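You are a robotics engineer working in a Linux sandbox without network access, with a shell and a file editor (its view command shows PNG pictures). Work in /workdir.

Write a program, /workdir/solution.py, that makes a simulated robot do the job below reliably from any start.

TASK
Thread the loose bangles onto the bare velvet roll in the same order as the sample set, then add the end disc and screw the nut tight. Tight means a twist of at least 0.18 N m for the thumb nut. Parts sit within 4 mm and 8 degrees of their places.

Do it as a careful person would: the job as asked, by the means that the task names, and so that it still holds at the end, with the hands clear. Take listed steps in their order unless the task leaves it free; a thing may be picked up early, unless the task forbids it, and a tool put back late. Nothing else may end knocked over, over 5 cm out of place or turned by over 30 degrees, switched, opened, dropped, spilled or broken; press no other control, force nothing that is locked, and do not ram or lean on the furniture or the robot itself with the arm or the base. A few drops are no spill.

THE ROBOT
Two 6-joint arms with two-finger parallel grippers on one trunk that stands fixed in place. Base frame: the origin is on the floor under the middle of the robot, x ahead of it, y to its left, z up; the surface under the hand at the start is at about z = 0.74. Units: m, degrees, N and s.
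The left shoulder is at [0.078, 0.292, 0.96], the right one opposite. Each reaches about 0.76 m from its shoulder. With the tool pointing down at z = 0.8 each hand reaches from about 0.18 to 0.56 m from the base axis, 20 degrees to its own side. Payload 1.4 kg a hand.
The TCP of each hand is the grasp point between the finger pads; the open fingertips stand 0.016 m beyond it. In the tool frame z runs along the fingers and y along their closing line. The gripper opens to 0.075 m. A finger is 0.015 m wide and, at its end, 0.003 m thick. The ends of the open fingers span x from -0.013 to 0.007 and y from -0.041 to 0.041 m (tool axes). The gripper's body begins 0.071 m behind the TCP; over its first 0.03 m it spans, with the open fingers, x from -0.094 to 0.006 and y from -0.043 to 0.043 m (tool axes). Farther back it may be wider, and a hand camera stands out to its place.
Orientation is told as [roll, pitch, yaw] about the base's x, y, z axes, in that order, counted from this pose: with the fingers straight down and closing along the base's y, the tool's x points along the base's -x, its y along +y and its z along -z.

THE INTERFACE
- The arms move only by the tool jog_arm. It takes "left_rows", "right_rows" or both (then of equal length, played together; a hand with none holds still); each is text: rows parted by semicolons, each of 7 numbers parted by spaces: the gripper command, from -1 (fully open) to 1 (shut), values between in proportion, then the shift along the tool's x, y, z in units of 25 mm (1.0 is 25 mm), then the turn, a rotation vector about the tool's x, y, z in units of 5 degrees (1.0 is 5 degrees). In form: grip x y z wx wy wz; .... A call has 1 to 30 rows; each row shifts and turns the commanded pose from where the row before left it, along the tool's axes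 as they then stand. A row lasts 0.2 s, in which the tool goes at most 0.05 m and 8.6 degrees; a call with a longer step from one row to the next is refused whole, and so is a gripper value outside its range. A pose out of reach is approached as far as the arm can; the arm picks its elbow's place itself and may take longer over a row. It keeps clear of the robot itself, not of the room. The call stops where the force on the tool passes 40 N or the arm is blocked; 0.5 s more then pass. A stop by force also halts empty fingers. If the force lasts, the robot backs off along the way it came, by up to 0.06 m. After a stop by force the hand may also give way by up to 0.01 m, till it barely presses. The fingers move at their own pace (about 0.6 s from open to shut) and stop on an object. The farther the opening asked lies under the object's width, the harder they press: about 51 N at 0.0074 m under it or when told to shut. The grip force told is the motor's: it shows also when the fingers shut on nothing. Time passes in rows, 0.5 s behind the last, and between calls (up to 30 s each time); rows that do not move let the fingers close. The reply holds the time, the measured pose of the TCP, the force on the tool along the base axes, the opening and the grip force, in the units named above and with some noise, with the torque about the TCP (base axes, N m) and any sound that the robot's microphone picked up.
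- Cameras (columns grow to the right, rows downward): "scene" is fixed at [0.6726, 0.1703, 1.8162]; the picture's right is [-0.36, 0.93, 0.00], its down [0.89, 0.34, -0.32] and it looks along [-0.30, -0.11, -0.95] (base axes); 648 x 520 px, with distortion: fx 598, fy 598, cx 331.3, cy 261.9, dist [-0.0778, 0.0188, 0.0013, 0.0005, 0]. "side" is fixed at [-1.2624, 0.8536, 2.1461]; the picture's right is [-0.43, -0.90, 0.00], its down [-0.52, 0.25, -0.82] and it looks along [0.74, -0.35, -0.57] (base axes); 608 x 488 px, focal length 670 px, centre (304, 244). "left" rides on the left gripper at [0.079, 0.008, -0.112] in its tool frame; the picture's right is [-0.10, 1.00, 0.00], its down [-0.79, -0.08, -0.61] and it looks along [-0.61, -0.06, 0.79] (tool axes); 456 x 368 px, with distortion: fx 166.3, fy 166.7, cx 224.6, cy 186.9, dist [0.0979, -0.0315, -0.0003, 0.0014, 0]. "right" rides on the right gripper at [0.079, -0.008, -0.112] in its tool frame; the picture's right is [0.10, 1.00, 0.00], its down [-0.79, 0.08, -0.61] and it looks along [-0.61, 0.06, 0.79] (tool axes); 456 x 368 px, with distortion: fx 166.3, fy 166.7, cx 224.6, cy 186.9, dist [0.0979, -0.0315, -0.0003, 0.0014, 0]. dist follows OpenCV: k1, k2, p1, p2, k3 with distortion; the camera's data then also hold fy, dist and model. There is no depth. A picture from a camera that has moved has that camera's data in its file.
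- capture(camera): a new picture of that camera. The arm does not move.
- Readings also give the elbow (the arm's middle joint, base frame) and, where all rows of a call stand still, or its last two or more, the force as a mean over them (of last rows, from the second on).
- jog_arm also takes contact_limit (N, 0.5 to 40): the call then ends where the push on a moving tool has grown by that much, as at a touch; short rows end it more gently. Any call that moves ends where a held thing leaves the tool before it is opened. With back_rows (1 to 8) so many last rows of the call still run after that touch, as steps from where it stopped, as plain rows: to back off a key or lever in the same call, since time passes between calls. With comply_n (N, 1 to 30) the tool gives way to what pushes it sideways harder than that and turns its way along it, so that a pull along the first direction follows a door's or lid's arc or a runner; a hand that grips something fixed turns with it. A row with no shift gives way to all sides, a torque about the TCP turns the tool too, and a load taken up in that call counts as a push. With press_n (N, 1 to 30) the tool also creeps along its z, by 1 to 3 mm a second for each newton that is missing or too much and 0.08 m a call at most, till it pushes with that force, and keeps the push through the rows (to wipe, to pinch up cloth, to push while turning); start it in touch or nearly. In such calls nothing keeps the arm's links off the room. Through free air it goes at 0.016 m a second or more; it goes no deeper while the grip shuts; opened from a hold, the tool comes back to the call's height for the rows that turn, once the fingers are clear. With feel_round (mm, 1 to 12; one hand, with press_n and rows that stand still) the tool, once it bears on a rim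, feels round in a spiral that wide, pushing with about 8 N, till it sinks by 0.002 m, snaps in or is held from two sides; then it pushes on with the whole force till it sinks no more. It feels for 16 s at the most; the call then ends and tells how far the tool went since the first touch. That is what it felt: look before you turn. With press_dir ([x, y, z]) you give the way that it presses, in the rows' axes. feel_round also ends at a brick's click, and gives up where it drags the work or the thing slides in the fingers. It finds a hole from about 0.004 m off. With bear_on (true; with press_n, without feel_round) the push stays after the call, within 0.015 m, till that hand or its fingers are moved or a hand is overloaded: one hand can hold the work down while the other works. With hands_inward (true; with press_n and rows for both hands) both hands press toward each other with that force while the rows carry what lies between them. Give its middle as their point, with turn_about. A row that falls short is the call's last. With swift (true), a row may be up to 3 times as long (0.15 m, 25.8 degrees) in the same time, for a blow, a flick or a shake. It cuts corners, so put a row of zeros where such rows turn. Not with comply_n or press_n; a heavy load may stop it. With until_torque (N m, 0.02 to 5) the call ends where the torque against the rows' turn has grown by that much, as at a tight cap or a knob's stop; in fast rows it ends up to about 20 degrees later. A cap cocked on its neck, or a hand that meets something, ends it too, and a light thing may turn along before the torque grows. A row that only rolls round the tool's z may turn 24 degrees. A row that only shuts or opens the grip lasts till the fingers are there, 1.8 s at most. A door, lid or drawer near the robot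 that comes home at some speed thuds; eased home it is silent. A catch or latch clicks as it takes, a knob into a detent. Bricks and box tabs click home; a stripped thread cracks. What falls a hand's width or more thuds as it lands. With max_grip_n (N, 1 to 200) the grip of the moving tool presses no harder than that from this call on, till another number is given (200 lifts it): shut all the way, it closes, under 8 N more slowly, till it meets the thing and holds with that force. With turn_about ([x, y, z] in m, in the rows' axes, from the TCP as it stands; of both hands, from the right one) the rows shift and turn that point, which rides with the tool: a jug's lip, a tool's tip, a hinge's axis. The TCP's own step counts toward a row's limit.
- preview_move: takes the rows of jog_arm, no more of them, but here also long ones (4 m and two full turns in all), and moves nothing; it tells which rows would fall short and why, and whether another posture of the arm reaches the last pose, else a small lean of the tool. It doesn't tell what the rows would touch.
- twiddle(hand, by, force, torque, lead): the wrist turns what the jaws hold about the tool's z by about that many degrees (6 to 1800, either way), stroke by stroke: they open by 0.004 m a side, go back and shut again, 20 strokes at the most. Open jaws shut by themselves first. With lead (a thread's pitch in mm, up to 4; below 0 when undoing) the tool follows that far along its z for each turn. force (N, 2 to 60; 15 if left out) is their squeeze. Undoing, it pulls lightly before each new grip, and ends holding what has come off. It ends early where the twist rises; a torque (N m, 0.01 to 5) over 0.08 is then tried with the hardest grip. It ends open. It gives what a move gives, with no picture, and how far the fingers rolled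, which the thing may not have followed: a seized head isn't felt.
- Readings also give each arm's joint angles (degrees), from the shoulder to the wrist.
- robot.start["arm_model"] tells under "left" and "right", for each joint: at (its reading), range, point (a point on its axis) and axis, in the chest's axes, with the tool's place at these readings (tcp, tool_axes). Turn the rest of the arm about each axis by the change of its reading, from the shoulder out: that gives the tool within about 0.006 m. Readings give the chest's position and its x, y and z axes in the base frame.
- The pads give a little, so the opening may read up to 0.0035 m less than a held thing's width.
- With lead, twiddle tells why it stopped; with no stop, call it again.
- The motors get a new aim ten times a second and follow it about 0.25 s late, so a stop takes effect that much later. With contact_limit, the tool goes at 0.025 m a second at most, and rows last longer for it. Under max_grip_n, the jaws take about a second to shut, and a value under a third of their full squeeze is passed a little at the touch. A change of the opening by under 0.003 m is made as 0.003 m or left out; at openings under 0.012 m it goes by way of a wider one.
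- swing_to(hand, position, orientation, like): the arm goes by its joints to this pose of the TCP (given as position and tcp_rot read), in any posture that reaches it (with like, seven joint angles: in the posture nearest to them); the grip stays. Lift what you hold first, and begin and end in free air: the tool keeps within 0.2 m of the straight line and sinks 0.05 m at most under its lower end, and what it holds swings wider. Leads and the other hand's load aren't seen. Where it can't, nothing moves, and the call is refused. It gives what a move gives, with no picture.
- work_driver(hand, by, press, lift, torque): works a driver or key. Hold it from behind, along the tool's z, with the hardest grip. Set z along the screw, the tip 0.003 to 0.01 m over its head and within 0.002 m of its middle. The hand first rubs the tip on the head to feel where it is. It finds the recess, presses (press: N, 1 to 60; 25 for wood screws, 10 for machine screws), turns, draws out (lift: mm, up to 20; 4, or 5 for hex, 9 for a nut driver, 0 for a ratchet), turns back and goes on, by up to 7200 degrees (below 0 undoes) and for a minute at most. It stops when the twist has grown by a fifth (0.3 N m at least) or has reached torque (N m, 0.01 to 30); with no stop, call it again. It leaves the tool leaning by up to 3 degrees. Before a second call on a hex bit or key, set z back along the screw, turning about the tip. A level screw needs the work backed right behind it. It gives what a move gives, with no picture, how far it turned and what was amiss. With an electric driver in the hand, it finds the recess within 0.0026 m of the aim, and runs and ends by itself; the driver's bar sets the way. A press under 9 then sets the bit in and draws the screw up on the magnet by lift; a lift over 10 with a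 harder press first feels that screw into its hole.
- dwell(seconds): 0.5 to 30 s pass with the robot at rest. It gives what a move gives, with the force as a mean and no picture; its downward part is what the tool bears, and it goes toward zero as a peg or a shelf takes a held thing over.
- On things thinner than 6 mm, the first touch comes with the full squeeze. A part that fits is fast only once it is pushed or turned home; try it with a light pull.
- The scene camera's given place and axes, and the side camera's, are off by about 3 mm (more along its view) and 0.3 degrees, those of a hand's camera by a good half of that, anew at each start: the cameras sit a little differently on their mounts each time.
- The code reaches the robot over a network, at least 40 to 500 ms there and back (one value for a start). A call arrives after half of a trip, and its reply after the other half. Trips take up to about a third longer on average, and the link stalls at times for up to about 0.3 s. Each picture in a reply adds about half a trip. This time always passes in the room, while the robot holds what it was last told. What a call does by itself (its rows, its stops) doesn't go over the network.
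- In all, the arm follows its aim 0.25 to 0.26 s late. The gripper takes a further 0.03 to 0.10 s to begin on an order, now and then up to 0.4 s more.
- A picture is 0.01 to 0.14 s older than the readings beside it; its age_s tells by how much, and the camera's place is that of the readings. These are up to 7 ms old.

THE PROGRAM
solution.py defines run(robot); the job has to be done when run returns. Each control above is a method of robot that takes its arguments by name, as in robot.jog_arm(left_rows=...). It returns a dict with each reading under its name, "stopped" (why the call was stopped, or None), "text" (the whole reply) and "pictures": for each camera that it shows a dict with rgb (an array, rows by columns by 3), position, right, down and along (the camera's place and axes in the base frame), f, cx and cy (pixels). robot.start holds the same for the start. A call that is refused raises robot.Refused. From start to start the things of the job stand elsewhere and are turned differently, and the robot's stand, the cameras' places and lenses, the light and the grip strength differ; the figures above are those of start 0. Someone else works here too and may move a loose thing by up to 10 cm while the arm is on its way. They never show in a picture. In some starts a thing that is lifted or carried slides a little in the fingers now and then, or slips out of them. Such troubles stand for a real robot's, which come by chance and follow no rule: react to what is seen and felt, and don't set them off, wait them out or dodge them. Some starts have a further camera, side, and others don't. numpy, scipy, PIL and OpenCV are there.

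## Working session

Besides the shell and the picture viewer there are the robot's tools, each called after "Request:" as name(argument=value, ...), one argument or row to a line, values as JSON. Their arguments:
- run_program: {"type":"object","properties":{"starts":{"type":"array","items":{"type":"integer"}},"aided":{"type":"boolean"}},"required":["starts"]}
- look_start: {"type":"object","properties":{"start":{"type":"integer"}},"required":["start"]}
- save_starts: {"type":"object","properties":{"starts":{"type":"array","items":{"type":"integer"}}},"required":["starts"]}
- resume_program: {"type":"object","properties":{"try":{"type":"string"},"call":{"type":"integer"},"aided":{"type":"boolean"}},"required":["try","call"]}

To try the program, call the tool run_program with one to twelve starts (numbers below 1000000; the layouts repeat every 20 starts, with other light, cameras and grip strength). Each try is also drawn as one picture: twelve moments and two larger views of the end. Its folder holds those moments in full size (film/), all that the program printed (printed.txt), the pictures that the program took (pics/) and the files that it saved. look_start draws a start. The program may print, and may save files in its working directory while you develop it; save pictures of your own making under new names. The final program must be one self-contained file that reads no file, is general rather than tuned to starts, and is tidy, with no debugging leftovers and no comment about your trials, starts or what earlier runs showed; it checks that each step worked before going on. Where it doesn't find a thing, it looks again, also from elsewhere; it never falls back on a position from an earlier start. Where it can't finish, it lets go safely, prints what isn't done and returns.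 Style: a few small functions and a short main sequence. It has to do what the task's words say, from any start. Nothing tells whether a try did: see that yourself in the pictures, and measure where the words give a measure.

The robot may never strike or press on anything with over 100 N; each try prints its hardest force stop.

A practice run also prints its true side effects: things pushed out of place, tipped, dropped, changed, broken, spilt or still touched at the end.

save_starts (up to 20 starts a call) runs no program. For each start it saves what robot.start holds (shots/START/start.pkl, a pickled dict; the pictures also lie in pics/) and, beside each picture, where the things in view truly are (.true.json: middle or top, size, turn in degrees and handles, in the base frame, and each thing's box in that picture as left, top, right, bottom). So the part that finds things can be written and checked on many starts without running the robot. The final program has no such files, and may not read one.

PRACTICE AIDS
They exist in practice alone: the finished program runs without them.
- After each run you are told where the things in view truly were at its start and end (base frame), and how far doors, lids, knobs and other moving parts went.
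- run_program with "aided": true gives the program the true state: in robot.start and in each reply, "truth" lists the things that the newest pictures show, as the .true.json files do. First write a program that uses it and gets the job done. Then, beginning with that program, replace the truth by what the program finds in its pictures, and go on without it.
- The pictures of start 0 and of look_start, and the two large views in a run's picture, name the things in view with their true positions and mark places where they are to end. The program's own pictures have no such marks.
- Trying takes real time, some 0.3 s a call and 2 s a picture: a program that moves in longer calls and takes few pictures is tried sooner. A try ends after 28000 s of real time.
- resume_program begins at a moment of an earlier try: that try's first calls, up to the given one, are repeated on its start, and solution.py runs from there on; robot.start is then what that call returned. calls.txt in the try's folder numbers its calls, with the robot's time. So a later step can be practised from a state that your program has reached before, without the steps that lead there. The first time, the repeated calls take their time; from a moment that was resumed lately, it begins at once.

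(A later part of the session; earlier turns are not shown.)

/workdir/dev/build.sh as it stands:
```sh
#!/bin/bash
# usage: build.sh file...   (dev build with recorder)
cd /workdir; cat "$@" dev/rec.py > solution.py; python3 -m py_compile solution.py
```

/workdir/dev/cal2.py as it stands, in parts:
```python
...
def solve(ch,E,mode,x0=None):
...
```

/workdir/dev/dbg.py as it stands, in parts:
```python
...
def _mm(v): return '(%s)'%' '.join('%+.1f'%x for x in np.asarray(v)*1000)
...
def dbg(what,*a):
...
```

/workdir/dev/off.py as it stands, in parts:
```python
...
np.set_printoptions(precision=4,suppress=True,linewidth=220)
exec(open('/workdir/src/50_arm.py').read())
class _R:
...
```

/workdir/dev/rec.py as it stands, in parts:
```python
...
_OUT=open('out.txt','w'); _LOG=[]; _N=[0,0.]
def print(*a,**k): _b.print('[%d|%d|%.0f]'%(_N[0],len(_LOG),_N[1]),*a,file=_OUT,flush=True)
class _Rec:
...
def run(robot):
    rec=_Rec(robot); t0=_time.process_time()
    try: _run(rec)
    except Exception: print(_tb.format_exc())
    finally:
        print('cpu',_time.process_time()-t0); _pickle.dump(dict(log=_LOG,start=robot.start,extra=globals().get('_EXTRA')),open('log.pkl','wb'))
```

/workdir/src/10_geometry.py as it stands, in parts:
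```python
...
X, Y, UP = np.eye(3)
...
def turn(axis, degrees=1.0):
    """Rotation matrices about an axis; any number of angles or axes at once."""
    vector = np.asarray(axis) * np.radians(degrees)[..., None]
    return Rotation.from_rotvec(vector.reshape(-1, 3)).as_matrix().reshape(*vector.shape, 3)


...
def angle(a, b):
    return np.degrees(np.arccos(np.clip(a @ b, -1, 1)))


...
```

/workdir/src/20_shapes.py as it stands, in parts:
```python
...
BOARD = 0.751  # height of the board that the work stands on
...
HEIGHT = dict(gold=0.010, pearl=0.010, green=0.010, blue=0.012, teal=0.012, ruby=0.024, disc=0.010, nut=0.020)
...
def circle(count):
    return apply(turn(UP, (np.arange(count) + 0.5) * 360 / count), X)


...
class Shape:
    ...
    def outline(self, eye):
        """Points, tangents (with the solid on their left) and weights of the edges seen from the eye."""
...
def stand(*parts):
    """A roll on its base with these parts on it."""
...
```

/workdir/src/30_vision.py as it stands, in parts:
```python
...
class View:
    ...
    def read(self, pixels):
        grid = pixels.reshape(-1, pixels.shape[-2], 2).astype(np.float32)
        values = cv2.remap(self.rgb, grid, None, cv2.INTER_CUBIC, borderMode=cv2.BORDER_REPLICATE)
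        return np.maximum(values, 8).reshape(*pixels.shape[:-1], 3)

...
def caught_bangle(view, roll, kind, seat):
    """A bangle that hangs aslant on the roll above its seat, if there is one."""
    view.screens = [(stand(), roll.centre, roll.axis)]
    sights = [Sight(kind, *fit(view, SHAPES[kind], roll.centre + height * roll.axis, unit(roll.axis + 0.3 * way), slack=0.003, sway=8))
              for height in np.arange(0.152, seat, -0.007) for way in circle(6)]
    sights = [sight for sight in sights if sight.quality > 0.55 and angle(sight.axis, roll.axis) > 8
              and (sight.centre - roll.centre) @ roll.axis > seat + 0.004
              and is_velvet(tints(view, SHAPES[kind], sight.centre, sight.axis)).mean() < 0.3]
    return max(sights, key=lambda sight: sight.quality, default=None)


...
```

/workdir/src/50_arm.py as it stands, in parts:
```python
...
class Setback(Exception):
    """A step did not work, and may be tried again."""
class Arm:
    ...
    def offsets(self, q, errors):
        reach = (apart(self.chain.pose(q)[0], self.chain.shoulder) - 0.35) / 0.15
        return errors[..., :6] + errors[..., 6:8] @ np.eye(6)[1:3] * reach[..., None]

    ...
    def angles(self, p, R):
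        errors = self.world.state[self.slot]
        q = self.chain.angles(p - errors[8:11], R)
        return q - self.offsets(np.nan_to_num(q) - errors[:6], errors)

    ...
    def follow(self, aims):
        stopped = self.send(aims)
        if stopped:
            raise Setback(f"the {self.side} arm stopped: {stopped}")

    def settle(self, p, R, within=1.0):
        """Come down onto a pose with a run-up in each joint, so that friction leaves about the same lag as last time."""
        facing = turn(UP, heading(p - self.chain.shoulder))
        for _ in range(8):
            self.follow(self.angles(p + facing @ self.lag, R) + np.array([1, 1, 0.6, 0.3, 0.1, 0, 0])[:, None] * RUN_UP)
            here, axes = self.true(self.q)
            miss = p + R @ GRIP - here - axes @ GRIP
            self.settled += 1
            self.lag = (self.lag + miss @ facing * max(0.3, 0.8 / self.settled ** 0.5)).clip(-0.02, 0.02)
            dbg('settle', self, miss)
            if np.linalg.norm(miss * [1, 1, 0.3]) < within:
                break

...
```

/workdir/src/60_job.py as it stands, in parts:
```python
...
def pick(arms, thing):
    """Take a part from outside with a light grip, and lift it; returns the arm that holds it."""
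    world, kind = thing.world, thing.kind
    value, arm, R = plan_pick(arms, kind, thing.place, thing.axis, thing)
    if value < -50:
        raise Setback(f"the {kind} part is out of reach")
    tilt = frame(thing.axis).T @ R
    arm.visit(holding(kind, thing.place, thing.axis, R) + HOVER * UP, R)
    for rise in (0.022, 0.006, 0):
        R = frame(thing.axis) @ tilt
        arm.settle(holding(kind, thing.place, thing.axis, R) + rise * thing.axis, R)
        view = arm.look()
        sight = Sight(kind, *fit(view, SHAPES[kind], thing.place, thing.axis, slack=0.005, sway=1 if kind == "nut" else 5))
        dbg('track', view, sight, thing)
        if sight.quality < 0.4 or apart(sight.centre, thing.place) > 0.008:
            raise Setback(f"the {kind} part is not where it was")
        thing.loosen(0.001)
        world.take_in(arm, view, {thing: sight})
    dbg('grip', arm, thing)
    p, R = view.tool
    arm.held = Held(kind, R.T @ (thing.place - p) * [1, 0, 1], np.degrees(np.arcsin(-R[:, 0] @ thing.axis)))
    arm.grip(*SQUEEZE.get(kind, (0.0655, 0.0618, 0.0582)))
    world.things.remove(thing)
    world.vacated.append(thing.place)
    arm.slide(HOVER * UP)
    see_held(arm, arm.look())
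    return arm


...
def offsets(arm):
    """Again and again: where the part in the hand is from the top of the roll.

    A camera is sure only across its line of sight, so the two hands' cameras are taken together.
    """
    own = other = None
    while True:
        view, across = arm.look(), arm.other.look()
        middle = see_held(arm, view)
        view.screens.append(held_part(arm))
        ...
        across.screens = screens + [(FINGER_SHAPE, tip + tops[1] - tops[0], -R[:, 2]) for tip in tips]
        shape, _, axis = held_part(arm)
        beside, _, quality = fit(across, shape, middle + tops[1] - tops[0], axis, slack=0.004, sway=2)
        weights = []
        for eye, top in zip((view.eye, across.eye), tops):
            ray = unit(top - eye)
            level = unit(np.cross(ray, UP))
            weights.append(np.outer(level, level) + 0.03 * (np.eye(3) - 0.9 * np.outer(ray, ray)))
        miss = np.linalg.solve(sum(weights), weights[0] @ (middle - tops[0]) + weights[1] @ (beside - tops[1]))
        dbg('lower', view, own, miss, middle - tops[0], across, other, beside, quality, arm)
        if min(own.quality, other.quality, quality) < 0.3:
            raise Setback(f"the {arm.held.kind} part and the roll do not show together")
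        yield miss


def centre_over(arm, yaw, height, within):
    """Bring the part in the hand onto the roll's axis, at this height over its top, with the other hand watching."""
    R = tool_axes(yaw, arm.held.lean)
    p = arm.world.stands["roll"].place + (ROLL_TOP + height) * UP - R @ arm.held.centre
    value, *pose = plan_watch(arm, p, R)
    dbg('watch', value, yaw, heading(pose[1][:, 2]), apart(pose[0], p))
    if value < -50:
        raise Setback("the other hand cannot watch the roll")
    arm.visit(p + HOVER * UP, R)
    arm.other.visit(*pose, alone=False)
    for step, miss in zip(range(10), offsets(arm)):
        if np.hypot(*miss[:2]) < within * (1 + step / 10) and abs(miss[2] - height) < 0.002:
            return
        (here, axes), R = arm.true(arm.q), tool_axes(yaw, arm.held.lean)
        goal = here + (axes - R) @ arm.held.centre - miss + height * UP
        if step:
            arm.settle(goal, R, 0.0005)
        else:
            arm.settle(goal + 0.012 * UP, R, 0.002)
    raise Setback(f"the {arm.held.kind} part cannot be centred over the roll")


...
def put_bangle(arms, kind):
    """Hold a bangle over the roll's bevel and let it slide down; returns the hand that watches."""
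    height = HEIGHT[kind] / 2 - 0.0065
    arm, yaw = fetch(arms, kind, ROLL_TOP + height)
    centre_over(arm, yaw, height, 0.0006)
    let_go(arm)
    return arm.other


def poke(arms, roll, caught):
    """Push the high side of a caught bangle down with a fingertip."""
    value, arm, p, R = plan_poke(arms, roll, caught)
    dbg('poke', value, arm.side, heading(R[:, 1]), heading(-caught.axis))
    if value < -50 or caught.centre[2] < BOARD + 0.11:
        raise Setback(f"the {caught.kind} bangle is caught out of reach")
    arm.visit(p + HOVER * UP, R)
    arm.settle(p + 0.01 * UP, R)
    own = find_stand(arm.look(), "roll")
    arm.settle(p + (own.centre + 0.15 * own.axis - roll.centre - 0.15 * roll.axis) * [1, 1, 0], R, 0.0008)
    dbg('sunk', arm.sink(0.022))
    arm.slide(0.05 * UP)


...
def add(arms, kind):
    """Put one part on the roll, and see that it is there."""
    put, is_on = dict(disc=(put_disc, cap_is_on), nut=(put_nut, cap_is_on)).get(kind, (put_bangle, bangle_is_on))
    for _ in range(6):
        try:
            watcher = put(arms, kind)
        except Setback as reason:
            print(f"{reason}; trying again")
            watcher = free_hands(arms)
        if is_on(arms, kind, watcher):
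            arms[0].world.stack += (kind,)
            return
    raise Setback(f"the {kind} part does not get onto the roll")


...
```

```bash
cd /workdir; ls -ld --time-style=full-iso runs/024_*/pics/* | awk '{print $7,$9}' | sed -n '1p;16p;30p;31p' ; for r in runs/024_*; do ls -l --time-style=full-iso $r/solution.py $r/out.txt $r/film.png | awk '{print $7,$9}'; done; nproc; sed -n 3,26p runs/024_start211/out.txt | cut -c1-190; grep -h ' low ' runs/024_start20[06]/out.txt | cut -c1-170
```

```text
00:00:00.000000000 runs/024_start200/pics/000_left.json
00:00:00.000000000 runs/024_start200/pics/020_left.png
00:00:00.000000000 runs/024_start200/pics/049_right.png
00:00:00.000000000 runs/024_start200/pics/052_right.json
00:00:00.000000000 runs/024_start200/film.png
16:30:12.690200145 runs/024_start200/out.txt
16:23:13.327013681 runs/024_start200/solution.py
00:00:00.000000000 runs/024_start203/film.png
16:32:44.810107168 runs/024_start203/out.txt
16:23:12.028489998 runs/024_start203/solution.py
00:00:00.000000000 runs/024_start206/film.png
16:31:00.833315695 runs/024_start206/out.txt
16:23:13.543598758 runs/024_start206/solution.py
00:00:00.000000000 runs/024_start211/film.png
16:34:50.314779207 runs/024_start211/out.txt
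16:23:13.816538622 runs/024_start211/solution.py
2
[54|18|186] ===== gold
[57|19|198] inspect right gold [ 0.25  -0.294  0.755] tilt 0 gold q0.72 d (+2.0 -0.1 -1.0) tilt 2 T(-7.6 +0.4 -1.0) tilt 0 
[60|20|204] track right gold [ 0.25  -0.294  0.755] tilt 0 gold q0.68 d (+0.7 -1.6 -1.2) tilt 1 T(-7.6 +0.4 -1.0) tilt 0 m1(+3.3 -0.1 -4.7)
[62|21|206] track right gold [ 0.251 -0.294  0.755] tilt 0 gold q0.70 d (+0.6 -1.3 -1.6) tilt 1 T(-7.4 -0.4 -1.4) tilt 0 m1(+2.0 -1.5 -0.8)
[64|22|208] track right gold [ 0.251 -0.295  0.754] tilt 0 gold q0.66 d (+3.5 +0.3 -1.2) tilt 1 T(-7.3 -1.0 -2.1) tilt 0 m1(+1.2 +0.1 +0.7)
[64|22|208] grip miss (-1.1 -0.7 +1.2)
[67|22|217] STOPPED stopped in row 2 (right hand): the held thing left the tool; the commanded pose is now the measured one
[70|23|219] held gold q0.74 in(+0.5 +0.9 +12.6) L11.7/1 g57.7 T(-6.9 -1.3 -2.6) tilt 1
[70|23|219] watch 8.661 35.93 -49.525 0.161
[76|25|242]   low (-3.1 -4.0 +41.4) TRUE(-2.3 -3.3 +42.0) 2/0 own-1.2 q0.76/0.78/0.00 q0.78 in(+0.6 +0.8 +12.0) L12.2/1 g57.7 
[76|25|242] the gold part and the roll do not show together; trying again
[81|26|258] held gold q0.73 in(+0.9 +0.8 +11.9) L12.2/1 g57.7 T(-6.1 -1.2 +0.4) tilt 2
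[90|27|280] check q0.75  | None []
[95|28|302] check q0.78  | None []
[100|29|324] inspect right gold [0.288 0.049 0.755] tilt 0 gold q0.74 d (+2.1 -0.7 +1.6) tilt 0 T(-8.1 -1.4 -0.6) tilt 0 m3(+0.8 +0.9 +1.4)
[103|30|330] track right gold [0.288 0.049 0.755] tilt 0 gold q0.73 d (+1.3 +0.1 -0.3) tilt 1 T(-8.1 -1.4 -0.6) tilt 0 m1(+0.8 +0.7 +1.2)
[105|31|332] track right gold [0.289 0.049 0.755] tilt 0 gold q0.65 d (+0.6 +0.6 -1.1) tilt 1 T(-7.3 -1.4 -0.8) tilt 0 m1(+0.0 +1.0 -0.3)
[107|32|334] track right gold [0.289 0.049 0.755] tilt 0 gold q0.70 d (-0.5 -0.0 +0.4) tilt 1 T(-7.0 -1.2 -1.3) tilt 0 m1(+0.5 -1.3 +0.5)
[107|32|334] grip miss (+1.7 -0.4 +0.2)
[112|33|339] held gold q0.70 in(+1.6 +0.9 +11.7) L13.0/0 g57.7 T(-6.9 -0.8 -0.3) tilt 1
[112|33|339] watch 8.661 35.902 -49.558 0.161
[117|35|356]   low (-3.7 -2.0 +35.6) TRUE(-4.0 -2.1 +36.0) 1/0 own-2.1 q0.74/0.80/0.55 q0.75 in(+1.4 +1.0 +12.4) L12.1/-0 g57.7 
[122|37|362]   low (+1.4 -0.4 +11.5) TRUE(+2.2 -0.4 +12.0) 1/0 own+3.5 q0.73/0.84/0.65 q0.74 in(+1.5 +0.9 +12.1) L12.2/-0 g57.7 m3(+1.4 -0.9 -0.2)
[132|39|380]   low (-0.4 +0.5 -2.4) TRUE(+0.0 +0.0 -1.0) 1/0 own+1.6 q0.69/0.83/0.56 q0.66 in(+1.6 +0.8 +12.0) L12.3/-0 g57.7 m8(-0.6 +0.9 -0.2)
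[79|25|275]   low (-0.9 -6.6 +34.9) TRUE(-1.8 -7.0 +35.0) 1/0 own-0.8 q0.69/0.83/0.62 q0.75 in(+1.2 -0.8 +8.7) L15.9/1 g58.4 
[83|27|281]   low (+0.2 +1.6 +10.7) TRUE(+0.1 +1.4 +11.0) 1/0 own+0.1 q0.71/0.84/0.65 q0.79 in(+1.3 -0.8 +8.4) L16.2/1 g58.4 m2(-0.0 -0.4 -0.0)
[90|29|295]   low (-0.3 +0.3 -2.3) TRUE(+0.0 +0.0 -1.0) 1/0 own-0.9 q0.64/0.83/0.52 q0.72 in(+2.0 -0.9 +7.6) L17.4/1 g58.4 m5(+0.1 +0.3 +0.1)
[76|25|237]   low (-2.2 -4.0 +34.0) TRUE(-2.4 -5.8 +34.0) 1/0 own-1.1 q0.71/0.77/0.68 q0.66 in(+4.9 +2.1 +13.7) L24.0/4 g57.8 
[80|27|243]   low (+0.1 +3.4 +11.8) TRUE(-0.1 +1.4 +12.0) 4/0 own+2.4 q0.75/0.77/0.69 q0.63 in(+4.5 +2.5 +14.5) L23.9/4 g57.4 m2(+0.4 +0.2 +0.3)
[90|29|260]   low (-0.7 -1.2 -5.3) TRUE(-0.6 -2.2 -4.0) 3/0 own+0.1 q0.74/0.76/0.57 q0.52 in(+5.5 +1.9 +14.0) L21.1/1 g57.4 m8(-1.3 -0.1 -2.3)
[100|31|278]   low (-0.9 -1.7 +0.4) TRUE(-0.6 -2.2 +1.0) 1/0 own-0.7 q0.68/0.75/0.63 q0.69 in(+6.6 +1.3 +13.0) L22.1/1 g57.4 m8(-0.5 -1.1 +1.4)
[110|33|295]   low (-0.9 -0.4 -5.3) TRUE(-0.7 +0.7 -4.0) 1/0 own-2.6 q0.74/0.74/0.59 q0.69 in(+7.1 +0.7 +12.3) L22.6/3 g57.4 m8(-1.5 +0.4 -3.2)
[118|35|308]   low (-0.6 +0.6 -1.0) TRUE(-0.7 +0.7 +0.0) 2/0 own-1.6 q0.72/0.75/0.59 q0.63 in(+7.0 +1.2 +12.2) L22.6/1 g57.8 m6(-0.2 +0.2 -0.1)
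```

```bash
cd /workdir; python3 - <<'EOF'
p='src/30_vision.py'; s=open(p).read()
s=s.replace('''"""A bangle that hangs aslant on the roll above its seat, if there is one."""''','''"""A bangle that hangs aslant on the roll's bevel, if there is one."""''')
s=s.replace("for height in np.arange(0.152, seat, -0.007) for way in circle(6)]","for height in (0.141, 0.147, 0.153) for way in circle(6)]")
s=s.replace("angle(sight.axis, roll.axis) > 8","angle(sight.axis, roll.axis) > 9")
s=s.replace("@ roll.axis > seat + 0.004","@ roll.axis > max(seat + 0.002, 0.13)")
open(p,'w').write(s)
p='src/60_job.py'; s=open(p).read()
s=s.replace('''        miss = np.linalg.solve(sum(weights), weights[0] @ (middle - tops[0]) + weights[1] @ (beside - tops[1]))
        dbg('lower', view, own, miss, middle - tops[0], across, other, beside, quality, arm)
        if min(own.quality, other.quality, quality) < 0.3:
            raise Setback(f"the {arm.held.kind} part and the roll do not show together")
        yield miss
''','''        sure = min(own.quality, other.quality, quality) > 0.3
        miss = middle - tops[0]
        if sure:
            miss = np.linalg.solve(sum(weights), weights[0] @ miss + weights[1] @ (beside - tops[1]))
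        dbg('lower', view, own, miss, middle - tops[0], across, other, beside, quality, arm)
        if own.quality < 0.3:
            raise Setback(f"the roll does not show under the {arm.held.kind} part")
        yield miss, sure
''')
s=s.replace("where the part in the hand is from the top of the roll.","where the part in the hand is from the top of the roll, and whether both hands see it.")
s=s.replace('''    for step, miss in zip(range(10), offsets(arm)):
        if np.hypot(*miss[:2]) < within * (1 + step / 10) and abs(miss[2] - height) < 0.002:''','''    for step, (miss, sure) in zip(range(10), offsets(arm)):
        if (sure or step > 4) and np.hypot(*(miss - SHIFT)[:2]) < within * (1 + step / 10) and abs(miss[2] - height) < 0.003:''')
s=s.replace("- miss + height * UP\n","- miss + height * UP + SHIFT\n")
s=s.replace("arm.settle(goal + 0.012 * UP, R, 0.002)","arm.settle(goal + 0.008 * UP, R, 0.002)")
s=s.replace("height = HEIGHT[kind] / 2 - 0.0065","height = HEIGHT[kind] / 2 - 0.0035")
s=s.replace("    if value < -50 or caught.centre[2] < BOARD + 0.11:","    if value < -50:")
open(p,'w').write(s)
p='src/50_arm.py'; s=open(p).read()
s=s.replace("miss * [1, 1, 0.3]","miss * [1, 1, 0.15]").replace("for _ in range(8):\n            self.follow(self.angles(p + facing","for _ in range(6):\n            self.follow(self.angles(p + facing")
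open(p,'w').write(s)
open('dev/modes.py','w').write('''
# ======== DEV ONLY: test modes by start number ========
import os as _os
_START=int(_os.getcwd().split('start')[-1]) if 'start' in _os.getcwd() else 0
SHIFT=np.zeros(3)
if _START//100==3: read_sample=lambda arms:()
if _START//100==4:
    read_sample=lambda arms:('pearl','ruby','blue','green','gold','teal')
    _add=add; _rng=np.random.default_rng(_START)
    def add(arms,kind):
        global SHIFT
        if kind in('disc','nut'): raise Setback('test over')
        SHIFT=turn(UP,_rng.uniform(0,360))@X*(.0018 if (len(arms[0].world.stack)+_START)%2 else 0); print('shift',_mm(SHIFT)); _add(arms,kind)
''')
s=open('dev/rec.py').read().replace("_b.print('[%d|%d|%.0f]'%(_N[0],len(_LOG),_N[1])","_b.print('[%d|%d|%.0f]'%(_N[0],len(_LOG),_N[1])").replace("print('cpu',_time.process_time()-t0)","print('cpu %.0f wall %.0f'%(_time.process_time()-t0,_time.time()-w0))").replace("t0=_time.process_time()","t0=_time.process_time(); w0=_time.time()")
open('dev/rec.py','w').write(s)
open('dev/q.sh','w').write('''#!/bin/bash
# q.sh RUNPREFIX [maxlines]: short view of logs
for r in /workdir/runs/$1*; do echo "## $(basename $r)"; grep -v -e ' low ' -e ' track ' -e 'grip miss' -e ' watch ' -e 'left the tool' -e ' inspect ' -e ' held ' -e '=====' -e heard -e '^  File' -e '^    ' -e '^$' $r/out.txt | cut -c1-190 | head -${2:-60}; done
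''')
EOF
chmod +x dev/q.sh; bash dev/build.sh src/*.py dev/dbg.py dev/modes.py; python3 - <<'EOF'
import sys; sys.path.insert(0,'/workdir/dev')
from off import *
for parts in [('disc',),('disc','nut')]: print(stand(*parts).outline(np.array([.1,0,.3]))[0].shape)
EOF
```

```text
(316, 3)
(368, 3)
```

Request:
run_program(
  starts=[300,303,306,307,312,316,401,402,407,409,410,417],
  aided=true,
)

```text
start 300: the program ran to its end; ended at 498 s after 184 calls; force stops 1, the hardest at 43 N; side effects: none; picture: runs/025_start300/film.png
truly, at the start (base frame, m): bare bangle roll middle [0.375, 0.025, 0.841], turned -90.0 degrees; gold chain bangle middle [0.238, -0.109, 0.756], turned -123.0 degrees; teal silk bangle middle [0.321, 0.429, 0.746], turned 128.0 degrees; pearl bangle middle [0.352, -0.334, 0.753], turned -178.0 degrees; blue silk bangle middle [0.268, 0.146, 0.757], turned -173.0 degrees; green silk bangle middle [0.345, -0.18, 0.756], turned -90.0 degrees; broad ruby bangle middle [0.498, 0.164, 0.762], turned 31.0 degrees; green silk bangle middle [0.245, 0.325, 0.756], turned -90.0 degrees; blue silk bangle middle [0.395, -0.076, 0.757], turned -2.0 degrees; pearl bangle middle [0.361, 0.165, 0.756], turned 161.0 degrees; teal silk bangle middle [0.245, -0.275, 0.757], turned -90.0 degrees; gold chain bangle middle [0.24, 0.245, 0.756], turned 98.0 degrees; end disc middle [0.424, 0.319, 0.756], turned 116.0 degrees; thumb nut middle [0.245, 0.025, 0.761], turned -90.0 degrees; sample bangle set middle [0.444, -0.19, 0.847], turned -90.0 degrees; bangle set board middle [0.345, 0.025, 0.745], turned -90.0 degrees
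truly, at the end (base frame, m): bare bangle roll middle [0.375, 0.025, 0.841], turned -90.0 degrees; gold chain bangle middle [0.238, -0.109, 0.756], turned -123.0 degrees; teal silk bangle middle [0.321, 0.429, 0.746], turned 128.0 degrees; pearl bangle middle [0.352, -0.334, 0.753], turned -178.0 degrees; blue silk bangle middle [0.268, 0.146, 0.757], turned -173.0 degrees; green silk bangle middle [0.345, -0.18, 0.756], turned -90.0 degrees; broad ruby bangle middle [0.498, 0.164, 0.762], turned 31.0 degrees; green silk bangle middle [0.245, 0.325, 0.756], turned -90.0 degrees; blue silk bangle middle [0.395, -0.076, 0.757], turned -2.0 degrees; pearl bangle middle [0.361, 0.165, 0.756], turned 161.0 degrees; teal silk bangle middle [0.245, -0.275, 0.757], turned -90.0 degrees; gold chain bangle middle [0.24, 0.245, 0.756], turned 98.0 degrees; end disc middle [0.376, 0.025, 0.918], turned 177.0 degrees; thumb nut middle [0.229, -0.026, 0.761], turned -95.0 degrees; sample bangle set middle [0.444, -0.19, 0.847], turned -90.0 degrees

start 303: the program ran to its end; ended at 4298 s after 1170 calls; force stops 1, the hardest at 42 N; side effects: none; picture: runs/025_start303/film.png
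truly, at the start (base frame, m): bare bangle roll middle [0.528, -0.065, 0.841], turned -89.0 degrees; gold chain bangle middle [0.377, -0.235, 0.756], turned 166.0 degrees; teal silk bangle middle [0.405, 0.323, 0.746], turned -72.0 degrees; pearl bangle middle [0.502, -0.365, 0.756], turned -89.0 degrees; blue silk bangle middle [0.359, -0.138, 0.757], turned -133.0 degrees; green silk bangle middle [0.501, -0.271, 0.756], turned -89.0 degrees; broad ruby bangle middle [0.587, 0.063, 0.763], turned 163.0 degrees; green silk bangle middle [0.393, 0.233, 0.756], turned -89.0 degrees; blue silk bangle middle [0.496, 0.05, 0.757], turned -3.0 degrees; pearl bangle middle [0.523, 0.164, 0.756], turned -52.0 degrees; teal silk bangle middle [0.349, -0.38, 0.755], turned 88.0 degrees; gold chain bangle middle [0.388, 0.057, 0.756], turned 98.0 degrees; end disc middle [0.576, 0.272, 0.756], turned -22.0 degrees; thumb nut middle [0.411, -0.025, 0.761], turned -116.0 degrees; bangle set board middle [0.498, -0.066, 0.745], turned -89.0 degrees; sample bangle set middle [0.6, -0.279, 0.847], turned -89.0 degrees
truly, at the end (base frame, m): bare bangle roll middle [0.527, -0.064, 0.841], turned -89.0 degrees; gold chain bangle middle [0.377, -0.235, 0.756], turned 166.0 degrees; teal silk bangle middle [0.405, 0.323, 0.746], turned -72.0 degrees; pearl bangle middle [0.502, -0.366, 0.756], turned -89.0 degrees; blue silk bangle middle [0.359, -0.138, 0.757], turned -133.0 degrees; green silk bangle middle [0.501, -0.271, 0.756], turned -89.0 degrees; broad ruby bangle middle [0.587, 0.063, 0.763], turned 163.0 degrees; green silk bangle middle [0.393, 0.233, 0.756], turned -89.0 degrees; blue silk bangle middle [0.496, 0.05, 0.757], turned -3.0 degrees; pearl bangle middle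 [0.523, 0.164, 0.756], turned -52.0 degrees; teal silk bangle middle [0.349, -0.38, 0.755], turned 88.0 degrees; gold chain bangle middle [0.388, 0.057, 0.756], turned 98.0 degrees; end disc middle [0.527, -0.064, 0.918], turned -76.0 degrees; thumb nut middle [0.527, -0.064, 0.94], turned 180.0 degrees

start 306: the program ran to its end; ended at 4358 s after 1097 calls; force stops 2, the hardest at 46 N; side effects: none; picture: runs/025_start306/film.png
truly, at the start (base frame, m): bare bangle roll middle [0.381, -0.059, 0.841], turned -135.0 degrees; gold chain bangle middle [0.264, -0.206, 0.756], turned -91.0 degrees; teal silk bangle middle [0.365, 0.368, 0.746], turned -130.0 degrees; pearl bangle middle [0.386, -0.385, 0.751], turned -121.0 degrees; blue silk bangle middle [0.219, 0.053, 0.757], turned 163.0 degrees; green silk bangle middle [0.343, -0.219, 0.756], turned -89.0 degrees; broad ruby bangle middle [0.498, 0.152, 0.76], turned 44.0 degrees; green silk bangle middle [0.323, 0.261, 0.756], turned -135.0 degrees; blue silk bangle middle [0.205, -0.079, 0.757], turned -81.0 degrees; pearl bangle middle [0.326, 0.127, 0.756], turned 159.0 degrees; teal silk bangle middle [0.244, -0.315, 0.757], turned -89.0 degrees; gold chain bangle middle [0.236, 0.19, 0.756], turned -89.0 degrees; end disc middle [0.438, 0.278, 0.756], turned 12.0 degrees; thumb nut middle [0.24, -0.015, 0.761], turned -89.0 degrees; sample bangle set middle [0.442, -0.227, 0.847], turned -89.0 degrees; bangle set board middle [0.34, -0.014, 0.745], turned -89.0 degrees
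truly, at the end (base frame, m): bare bangle roll middle [0.379, -0.06, 0.841], turned -135.0 degrees; gold chain bangle middle [0.264, -0.206, 0.756], turned -91.0 degrees; teal silk bangle middle [0.365, 0.368, 0.746], turned -130.0 degrees; pearl bangle middle [0.386, -0.385, 0.751], turned -121.0 degrees; blue silk bangle middle [0.218, 0.053, 0.757], turned 163.0 degrees; green silk bangle middle [0.343, -0.219, 0.756], turned -89.0 degrees; broad ruby bangle middle [0.498, 0.152, 0.76], turned 44.0 degrees; green silk bangle middle [0.323, 0.261, 0.756], turned -135.0 degrees; blue silk bangle middle [0.205, -0.079, 0.757], turned -81.0 degrees; pearl bangle middle [0.326, 0.127, 0.756], turned 159.0 degrees; teal silk bangle middle [0.244, -0.315, 0.757], turned -89.0 degrees; gold chain bangle middle [0.236, 0.19, 0.756], turned -89.0 degrees; end disc middle [0.379, -0.059, 0.918], turned -36.0 degrees; thumb nut middle [0.379, -0.06, 0.94], turned -138.0 degrees; sample bangle set middle [0.442, -0.227, 0.847], turned -89.0 degrees

start 307: the program ran to its end; ended at 989 s after 332 calls; force stops 0; side effects: none; picture: runs/025_start307/film.png
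truly, at the start (base frame, m): bare bangle roll middle [0.495, -0.164, 0.841], turned 151.0 degrees; gold chain bangle middle [0.345, -0.33, 0.756], turned -90.0 degrees; teal silk bangle middle [0.508, 0.268, 0.746], turned 118.0 degrees; pearl bangle middle [0.511, -0.525, 0.745], turned -94.0 degrees; blue silk bangle middle [0.308, -0.045, 0.757], turned -126.0 degrees; green silk bangle middle [0.439, -0.376, 0.756], turned -8.0 degrees; broad ruby bangle middle [0.563, -0.006, 0.763], turned 26.0 degrees; green silk bangle middle [0.409, 0.266, 0.745], turned 84.0 degrees; blue silk bangle middle [0.367, -0.244, 0.757], turned -177.0 degrees; pearl bangle middle [0.432, -0.009, 0.756], turned -27.0 degrees; teal silk bangle middle [0.326, -0.428, 0.757], turned 72.0 degrees; gold chain bangle middle [0.345, 0.08, 0.756], turned -90.0 degrees; end disc middle [0.545, 0.175, 0.756], turned -90.0 degrees; thumb nut middle [0.384, -0.145, 0.761], turned 15.0 degrees; sample bangle set middle [0.544, -0.34, 0.847], turned -90.0 degrees; bangle set board middle [0.445, -0.125, 0.745], turned -90.0 degrees
truly, at the end (base frame, m): bare bangle roll middle [0.495, -0.164, 0.841], turned 151.0 degrees; gold chain bangle middle [0.345, -0.33, 0.756], turned -90.0 degrees; teal silk bangle middle [0.508, 0.268, 0.746], turned 118.0 degrees; pearl bangle middle [0.511, -0.525, 0.745], turned -94.0 degrees; blue silk bangle middle [0.308, -0.045, 0.757], turned -127.0 degrees; green silk bangle middle [0.439, -0.376, 0.756], turned -8.0 degrees; broad ruby bangle middle [0.563, -0.006, 0.763], turned 26.0 degrees; green silk bangle middle [0.409, 0.266, 0.745], turned 84.0 degrees; blue silk bangle middle [0.367, -0.244, 0.757], turned -177.0 degrees; pearl bangle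 middle [0.432, -0.009, 0.756], turned -27.0 degrees; teal silk bangle middle [0.326, -0.428, 0.757], turned 72.0 degrees; gold chain bangle middle [0.345, 0.08, 0.756], turned -90.0 degrees; end disc middle [0.435, 0.094, 0.756], turned -104.0 degrees; thumb nut middle [0.384, -0.145, 0.761], turned 15.0 degrees; sample bangle set middle [0.544, -0.34, 0.847], turned -90.0 degrees

start 312: the program ran to its end; ended at 5486 s after 1354 calls; force stops 0; side effects: none; picture: runs/025_start312/film.png
truly, at the start (base frame, m): bare bangle roll middle [0.468, 0.082, 0.841], turned 123.0 degrees; gold chain bangle middle [0.457, -0.084, 0.756], turned 15.0 degrees; teal silk bangle middle [0.456, 0.424, 0.746], turned -111.0 degrees; pearl bangle middle [0.511, -0.331, 0.754], turned 175.0 degrees; blue silk bangle middle [0.303, 0.098, 0.757], turned -114.0 degrees; green silk bangle middle [0.442, -0.184, 0.756], turned -90.0 degrees; broad ruby bangle middle [0.639, 0.281, 0.752], turned 12.0 degrees; green silk bangle middle [0.344, 0.389, 0.751], turned 127.0 degrees; blue silk bangle middle [0.342, -0.089, 0.757], turned -90.0 degrees; pearl bangle middle [0.444, 0.226, 0.756], turned -90.0 degrees; teal silk bangle middle [0.305, -0.224, 0.757], turned 91.0 degrees; gold chain bangle middle [0.311, 0.249, 0.756], turned 155.0 degrees; end disc middle [0.548, 0.306, 0.756], turned -104.0 degrees; thumb nut middle [0.361, -0.002, 0.761], turned 75.0 degrees; sample bangle set middle [0.54, -0.195, 0.847], turned -90.0 degrees; bangle set board middle [0.443, 0.021, 0.745], turned -90.0 degrees
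truly, at the end (base frame, m): bare bangle roll middle [0.47, 0.081, 0.841], turned 123.0 degrees; gold chain bangle middle [0.457, -0.084, 0.756], turned 15.0 degrees; teal silk bangle middle [0.456, 0.424, 0.746], turned -111.0 degrees; pearl bangle middle [0.511, -0.331, 0.754], turned 175.0 degrees; blue silk bangle middle [0.303, 0.098, 0.757], turned -114.0 degrees; green silk bangle middle [0.442, -0.184, 0.756], turned -90.0 degrees; broad ruby bangle middle [0.639, 0.281, 0.752], turned 12.0 degrees; green silk bangle middle [0.344, 0.389, 0.751], turned 127.0 degrees; blue silk bangle middle [0.342, -0.089, 0.757], turned -90.0 degrees; pearl bangle middle [0.444, 0.226, 0.756], turned -90.0 degrees; teal silk bangle middle [0.305, -0.224, 0.757], turned 91.0 degrees; gold chain bangle middle [0.311, 0.249, 0.756], turned 155.0 degrees; end disc middle [0.47, 0.081, 0.918], turned -134.0 degrees; thumb nut middle [0.478, 0.079, 0.938], turned 25.0 degrees

start 316: the program ran to its end; ended at 5844 s after 1424 calls; force stops 0; side effects: none; picture: runs/025_start316/film.png
truly, at the start (base frame, m): bare bangle roll middle [0.49, -0.037, 0.841], turned -150.0 degrees; gold chain bangle middle [0.345, -0.18, 0.756], turned -90.0 degrees; teal silk bangle middle [0.404, 0.424, 0.746], turned -72.0 degrees; pearl bangle middle [0.479, -0.326, 0.755], turned -44.0 degrees; blue silk bangle middle [0.471, 0.131, 0.757], turned -155.0 degrees; green silk bangle middle [0.445, -0.18, 0.756], turned -90.0 degrees; broad ruby bangle middle [0.607, 0.148, 0.759], turned 5.0 degrees; green silk bangle middle [0.323, 0.335, 0.756], turned 94.0 degrees; blue silk bangle middle [0.345, -0.085, 0.757], turned -90.0 degrees; pearl bangle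 middle [0.446, 0.27, 0.756], turned 0.0 degrees; teal silk bangle middle [0.324, -0.32, 0.757], turned 18.0 degrees; gold chain bangle middle [0.328, 0.191, 0.756], turned -139.0 degrees; end disc middle [0.535, 0.376, 0.755], turned -10.0 degrees; thumb nut middle [0.373, 0.044, 0.761], turned -149.0 degrees; bangle set board middle [0.445, 0.025, 0.745], turned -90.0 degrees; sample bangle set middle [0.544, -0.19, 0.847], turned -90.0 degrees
truly, at the end (base frame, m): bare bangle roll middle [0.49, -0.037, 0.841], turned -150.0 degrees; gold chain bangle middle [0.345, -0.18, 0.756], turned -90.0 degrees; teal silk bangle middle [0.404, 0.424, 0.746], turned -72.0 degrees; pearl bangle middle [0.479, -0.326, 0.755], turned -44.0 degrees; blue silk bangle middle [0.471, 0.131, 0.757], turned -155.0 degrees; green silk bangle middle [0.445, -0.18, 0.756], turned -90.0 degrees; broad ruby bangle middle [0.607, 0.148, 0.759], turned 5.0 degrees; green silk bangle middle [0.323, 0.335, 0.756], turned 94.0 degrees; blue silk bangle middle [0.345, -0.085, 0.757], turned -90.0 degrees; pearl bangle middle [0.446, 0.27, 0.756], turned 0.0 degrees; teal silk bangle middle [0.324, -0.32, 0.757], turned 18.0 degrees; gold chain bangle middle [0.328, 0.191, 0.756], turned -139.0 degrees; end disc middle [0.49, -0.037, 0.918], turned -140.0 degrees; thumb nut middle [0.49, -0.037, 0.94], turned 103.0 degrees

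start 401: the program ran to its end; ended at 1065 s after 334 calls; force stops 0; side effects: none; picture: runs/025_start401/film.png
truly, at the start (base frame, m): bare bangle roll middle [0.397, 0.064, 0.841], turned -113.0 degrees; gold chain bangle middle [0.212, -0.189, 0.756], turned 35.0 degrees; teal silk bangle middle [0.357, 0.311, 0.757], turned -91.0 degrees; pearl bangle middle [0.335, -0.355, 0.751], turned -168.0 degrees; blue silk bangle middle [0.214, 0.1, 0.757], turned -89.0 degrees; green silk bangle middle [0.206, 0.009, 0.756], turned -179.0 degrees; broad ruby bangle middle [0.506, 0.214, 0.762], turned 28.0 degrees; green silk bangle middle [0.44, 0.422, 0.745], turned -100.0 degrees; blue silk bangle middle [0.329, -0.155, 0.757], turned -74.0 degrees; pearl bangle middle [0.355, 0.216, 0.756], turned -91.0 degrees; teal silk bangle middle [0.213, -0.286, 0.757], turned 0.0 degrees; gold chain bangle middle [0.212, 0.237, 0.756], turned 70.0 degrees; end disc middle [0.34, 0.424, 0.745], turned -73.0 degrees; thumb nut middle [0.278, -0.007, 0.761], turned -74.0 degrees; sample bangle set middle [0.446, -0.206, 0.847], turned -91.0 degrees; bangle set board middle [0.351, 0.011, 0.745], turned -91.0 degrees
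truly, at the end (base frame, m): bare bangle roll middle [0.397, 0.064, 0.841], turned -113.0 degrees; gold chain bangle middle [0.212, -0.189, 0.756], turned 35.0 degrees; teal silk bangle middle [0.357, 0.311, 0.757], turned -91.0 degrees; pearl bangle middle [0.335, -0.355, 0.751], turned -168.0 degrees; blue silk bangle middle [0.214, 0.1, 0.757], turned -89.0 degrees; green silk bangle middle [0.206, 0.009, 0.756], turned -179.0 degrees; broad ruby bangle middle [0.388, 0.072, 0.907], turned -5.0 degrees; green silk bangle middle [0.44, 0.422, 0.745], turned -100.0 degrees; blue silk bangle middle [0.329, -0.155, 0.757], turned -74.0 degrees; pearl bangle middle [0.396, 0.064, 0.778], turned -102.0 degrees; teal silk bangle middle [0.213, -0.286, 0.757], turned 0.0 degrees; gold chain bangle middle [0.212, 0.237, 0.756], turned 70.0 degrees; end disc middle [0.34, 0.424, 0.745], turned -73.0 degrees; thumb nut middle [0.278, -0.007, 0.761], turned -74.0 degrees; sample bangle set middle [0.446, -0.206, 0.847], turned -91.0 degrees; bangle set board middle [0.351, 0.011, 0.745], turned -91.0 degrees

start 402: the program ran to its end; ended at 6145 s after 1544 calls; force stops 2, the hardest at 40 N; side effects: none; picture: runs/025_start402/film.png
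truly, at the start (base frame, m): bare bangle roll middle [0.389, 0.029, 0.841], turned 85.0 degrees; gold chain bangle middle [0.245, -0.23, 0.756], turned -90.0 degrees; teal silk bangle middle [0.23, 0.372, 0.746], turned -103.0 degrees; pearl bangle middle [0.444, -0.403, 0.749], turned -17.0 degrees; blue silk bangle middle [0.209, 0.034, 0.757], turned -25.0 degrees; green silk bangle middle [0.327, -0.213, 0.756], turned 6.0 degrees; broad ruby bangle middle [0.543, 0.236, 0.752], turned 117.0 degrees; green silk bangle middle [0.245, 0.275, 0.756], turned -90.0 degrees; blue silk bangle middle [0.276, -0.131, 0.757], turned -176.0 degrees; pearl bangle middle [0.345, 0.18, 0.756], turned -90.0 degrees; teal silk bangle middle [0.234, -0.36, 0.757], turned 81.0 degrees; gold chain bangle middle [0.245, 0.18, 0.756], turned -90.0 degrees; end disc middle [0.331, 0.348, 0.751], turned 136.0 degrees; thumb nut middle [0.326, -0.065, 0.761], turned 84.0 degrees; bangle set board middle [0.345, -0.025, 0.745], turned -90.0 degrees; sample bangle set middle [0.444, -0.24, 0.847], turned -90.0 degrees
truly, at the end (base frame, m): bare bangle roll middle [0.393, 0.031, 0.841], turned 90.0 degrees; gold chain bangle middle [0.245, -0.23, 0.756], turned -90.0 degrees; teal silk bangle middle [0.23, 0.372, 0.746], turned -103.0 degrees; pearl bangle middle [0.444, -0.404, 0.749], turned -17.0 degrees; blue silk bangle middle [0.209, 0.034, 0.757], turned -25.0 degrees; green silk bangle middle [0.393, 0.033, 0.898], turned 83.0 degrees; broad ruby bangle middle [0.393, 0.032, 0.794], turned 91.0 degrees; green silk bangle middle [0.391, 0.046, 0.903], turned -79.0 degrees; blue silk bangle middle [0.393, 0.032, 0.813], turned -147.0 degrees; pearl bangle middle [0.393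, 0.032, 0.778], turned -111.0 degrees; teal silk bangle middle [0.234, -0.36, 0.757], turned 81.0 degrees; gold chain bangle middle [0.245, 0.18, 0.756], turned -90.0 degrees; end disc middle [0.331, 0.348, 0.751], turned 136.0 degrees; thumb nut middle [0.326, -0.065, 0.761], turned 84.0 degrees; sample bangle set middle [0.445, -0.241, 0.847], turned -89.0 degrees

start 407: the program ran to its end; ended at 5340 s after 1419 calls; force stops 0; side effects: none; picture: runs/025_start407/film.png
truly, at the start (base frame, m): bare bangle roll middle [0.495, -0.164, 0.841], turned 151.0 degrees; gold chain bangle middle [0.345, -0.33, 0.756], turned -90.0 degrees; teal silk bangle middle [0.508, 0.268, 0.746], turned 118.0 degrees; pearl bangle middle [0.511, -0.525, 0.745], turned -94.0 degrees; blue silk bangle middle [0.308, -0.045, 0.757], turned -126.0 degrees; green silk bangle middle [0.439, -0.376, 0.756], turned -8.0 degrees; broad ruby bangle middle [0.563, -0.006, 0.763], turned 26.0 degrees; green silk bangle middle [0.409, 0.266, 0.745], turned 84.0 degrees; blue silk bangle middle [0.367, -0.244, 0.757], turned -177.0 degrees; pearl bangle middle [0.432, -0.009, 0.756], turned -27.0 degrees; teal silk bangle middle [0.326, -0.428, 0.757], turned 72.0 degrees; gold chain bangle middle [0.345, 0.08, 0.756], turned -90.0 degrees; end disc middle [0.545, 0.175, 0.756], turned -90.0 degrees; thumb nut middle [0.384, -0.145, 0.761], turned 15.0 degrees; sample bangle set middle [0.544, -0.34, 0.847], turned -90.0 degrees; bangle set board middle [0.445, -0.125, 0.745], turned -90.0 degrees
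truly, at the end (base frame, m): bare bangle roll middle [0.495, -0.164, 0.841], turned 151.0 degrees; gold chain bangle middle [0.345, -0.33, 0.756], turned -90.0 degrees; teal silk bangle middle [0.508, 0.268, 0.746], turned 118.0 degrees; pearl bangle middle [0.444, 0.096, 0.756], turned -22.0 degrees; blue silk bangle middle [0.504, -0.168, 0.912], turned -144.0 degrees; green silk bangle middle [0.439, -0.376, 0.756], turned -8.0 degrees; broad ruby bangle middle [0.494, -0.164, 0.785], turned 12.0 degrees; green silk bangle middle [0.409, 0.266, 0.745], turned 84.0 degrees; blue silk bangle middle [0.501, -0.166, 0.899], turned -161.0 degrees; pearl bangle middle [0.432, -0.009, 0.756], turned -27.0 degrees; teal silk bangle middle [0.326, -0.428, 0.757], turned 72.0 degrees; gold chain bangle middle [0.345, 0.08, 0.756], turned -90.0 degrees; end disc middle [0.545, 0.175, 0.756], turned -90.0 degrees; thumb nut middle [0.384, -0.145, 0.761], turned 15.0 degrees; sample bangle set middle [0.544, -0.34, 0.847], turned -90.0 degrees

start 409: the program ran to its end; ended at 4640 s after 1188 calls; force stops 0; side effects: none; picture: runs/025_start409/film.png
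truly, at the start (base frame, m): bare bangle roll middle [0.425, -0.022, 0.841], turned -90.0 degrees; gold chain bangle middle [0.292, -0.154, 0.756], turned -33.0 degrees; teal silk bangle middle [0.406, 0.297, 0.757], turned 92.0 degrees; pearl bangle middle [0.396, -0.398, 0.75], turned 89.0 degrees; blue silk bangle middle [0.274, 0.004, 0.757], turned -105.0 degrees; green silk bangle middle [0.382, -0.199, 0.756], turned -93.0 degrees; broad ruby bangle middle [0.503, 0.138, 0.763], turned -77.0 degrees; green silk bangle middle [0.294, 0.319, 0.756], turned -125.0 degrees; blue silk bangle middle [0.309, 0.1, 0.757], turned 5.0 degrees; pearl bangle middle [0.394, 0.183, 0.756], turned -90.0 degrees; teal silk bangle middle [0.295, -0.356, 0.757], turned -55.0 degrees; gold chain bangle middle [0.294, 0.182, 0.756], turned -90.0 degrees; end disc middle [0.493, 0.279, 0.756], turned -90.0 degrees; thumb nut middle [0.329, -0.069, 0.761], turned 43.0 degrees; sample bangle set middle [0.496, -0.236, 0.847], turned -90.0 degrees; bangle set board middle [0.395, -0.022, 0.745], turned -90.0 degrees
truly, at the end (base frame, m): bare bangle roll middle [0.425, -0.022, 0.841], turned -90.0 degrees; gold chain bangle middle [0.292, -0.154, 0.756], turned -33.0 degrees; teal silk bangle middle [0.406, 0.297, 0.757], turned 92.0 degrees; pearl bangle middle [0.396, -0.398, 0.75], turned 89.0 degrees; blue silk bangle middle [0.427, -0.022, 0.913], turned -133.0 degrees; green silk bangle middle [0.382, -0.199, 0.756], turned -93.0 degrees; broad ruby bangle middle [0.425, -0.021, 0.794], turned -156.0 degrees; green silk bangle middle [0.294, 0.319, 0.756], turned -125.0 degrees; blue silk bangle middle [0.425, -0.024, 0.899], turned -18.0 degrees; pearl bangle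 middle [0.426, -0.022, 0.778], turned -150.0 degrees; teal silk bangle middle [0.295, -0.356, 0.757], turned -55.0 degrees; gold chain bangle middle [0.294, 0.182, 0.756], turned -90.0 degrees; end disc middle [0.493, 0.279, 0.756], turned -90.0 degrees; thumb nut middle [0.329, -0.069, 0.761], turned 43.0 degrees

start 410: the program ran to its end; ended at 3562 s after 957 calls; force stops 0; side effects: none; picture: runs/025_start410/film.png
truly, at the start (base frame, m): bare bangle roll middle [0.525, -0.075, 0.841], turned -90.0 degrees; gold chain bangle middle [0.372, -0.293, 0.756], turned 170.0 degrees; teal silk bangle middle [0.55, 0.322, 0.746], turned 7.0 degrees; pearl bangle middle [0.561, -0.414, 0.756], turned 168.0 degrees; blue silk bangle middle [0.354, -0.016, 0.757], turned 91.0 degrees; green silk bangle middle [0.481, -0.282, 0.756], turned -67.0 degrees; broad ruby bangle middle [0.638, -0.048, 0.763], turned -40.0 degrees; green silk bangle middle [0.406, 0.235, 0.756], turned 8.0 degrees; blue silk bangle middle [0.395, -0.185, 0.757], turned -90.0 degrees; pearl bangle middle [0.502, 0.099, 0.756], turned -54.0 degrees; teal silk bangle middle [0.377, -0.428, 0.756], turned -87.0 degrees; gold chain bangle middle [0.352, 0.144, 0.756], turned 167.0 degrees; end disc middle [0.596, 0.2, 0.756], turned 82.0 degrees; thumb nut middle [0.419, -0.078, 0.761], turned -36.0 degrees; bangle set board middle [0.495, -0.075, 0.745], turned -90.0 degrees; sample bangle set middle [0.594, -0.29, 0.847], turned -90.0 degrees
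truly, at the end (base frame, m): bare bangle roll middle [0.525, -0.075, 0.841], turned -90.0 degrees; gold chain bangle middle [0.372, -0.293, 0.756], turned 170.0 degrees; teal silk bangle middle [0.55, 0.322, 0.746], turned 7.0 degrees; pearl bangle middle [0.561, -0.414, 0.756], turned 168.0 degrees; blue silk bangle middle [0.354, -0.016, 0.757], turned 91.0 degrees; green silk bangle middle [0.481, -0.282, 0.756], turned -67.0 degrees; broad ruby bangle middle [0.638, -0.048, 0.763], turned -40.0 degrees; green silk bangle middle [0.406, 0.235, 0.756], turned 8.0 degrees; blue silk bangle middle [0.395, -0.185, 0.757], turned -90.0 degrees; pearl bangle middle [0.526, -0.074, 0.778], turned -64.0 degrees; teal silk bangle middle [0.377, -0.428, 0.756], turned -87.0 degrees; gold chain bangle middle [0.352, 0.144, 0.756], turned 167.0 degrees; end disc middle [0.596, 0.2, 0.756], turned 82.0 degrees; thumb nut middle [0.419, -0.078, 0.761], turned -36.0 degrees

start 417: the program ran to its end; ended at 283 s after 95 calls; force stops 0; side effects: none; picture: runs/025_start417/film.png
truly, at the start (base frame, m): bare bangle roll middle [0.38, -0.081, 0.841], turned -90.0 degrees; gold chain bangle middle [0.302, -0.317, 0.756], turned 86.0 degrees; teal silk bangle middle [0.434, 0.329, 0.746], turned 122.0 degrees; pearl bangle middle [0.365, -0.45, 0.751], turned -21.0 degrees; blue silk bangle middle [0.199, 0.018, 0.756], turned -173.0 degrees; green silk bangle middle [0.371, -0.191, 0.756], turned -10.0 degrees; broad ruby bangle middle [0.492, 0.138, 0.763], turned -93.0 degrees; green silk bangle middle [0.255, 0.296, 0.75], turned 89.0 degrees; blue silk bangle middle [0.234, -0.186, 0.757], turned -179.0 degrees; pearl bangle middle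 [0.368, 0.038, 0.756], turned 6.0 degrees; teal silk bangle middle [0.263, -0.414, 0.757], turned 55.0 degrees; gold chain bangle middle [0.21, 0.112, 0.756], turned 146.0 degrees; end disc middle [0.449, 0.219, 0.756], turned -90.0 degrees; thumb nut middle [0.25, -0.05, 0.761], turned -26.0 degrees; bangle set board middle [0.35, -0.081, 0.745], turned -90.0 degrees; sample bangle set middle [0.45, -0.296, 0.847], turned -90.0 degrees
truly, at the end (base frame, m): bare bangle roll middle [0.38, -0.081, 0.841], turned -90.0 degrees; gold chain bangle middle [0.302, -0.317, 0.756], turned 86.0 degrees; teal silk bangle middle [0.434, 0.329, 0.746], turned 122.0 degrees; pearl bangle middle [0.365, -0.45, 0.751], turned -21.0 degrees; blue silk bangle middle [0.199, 0.018, 0.756], turned -173.0 degrees; green silk bangle middle [0.371, -0.191, 0.756], turned -10.0 degrees; broad ruby bangle middle [0.492, 0.138, 0.763], turned -93.0 degrees; green silk bangle middle [0.255, 0.296, 0.75], turned 89.0 degrees; blue silk bangle middle [0.234, -0.186, 0.757], turned -179.0 degrees; pearl bangle middle [0.385, -0.08, 0.899], turned -9.0 degrees; teal silk bangle middle [0.263, -0.414, 0.757], turned 55.0 degrees; gold chain bangle middle [0.21, 0.112, 0.756], turned 146.0 degrees; end disc middle [0.449, 0.219, 0.756], turned -90.0 degrees; thumb nut middle [0.25, -0.05, 0.761], turned -26.0 degrees; sample bangle set middle [0.45, -0.296, 0.847], turned -90.0 degrees
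```

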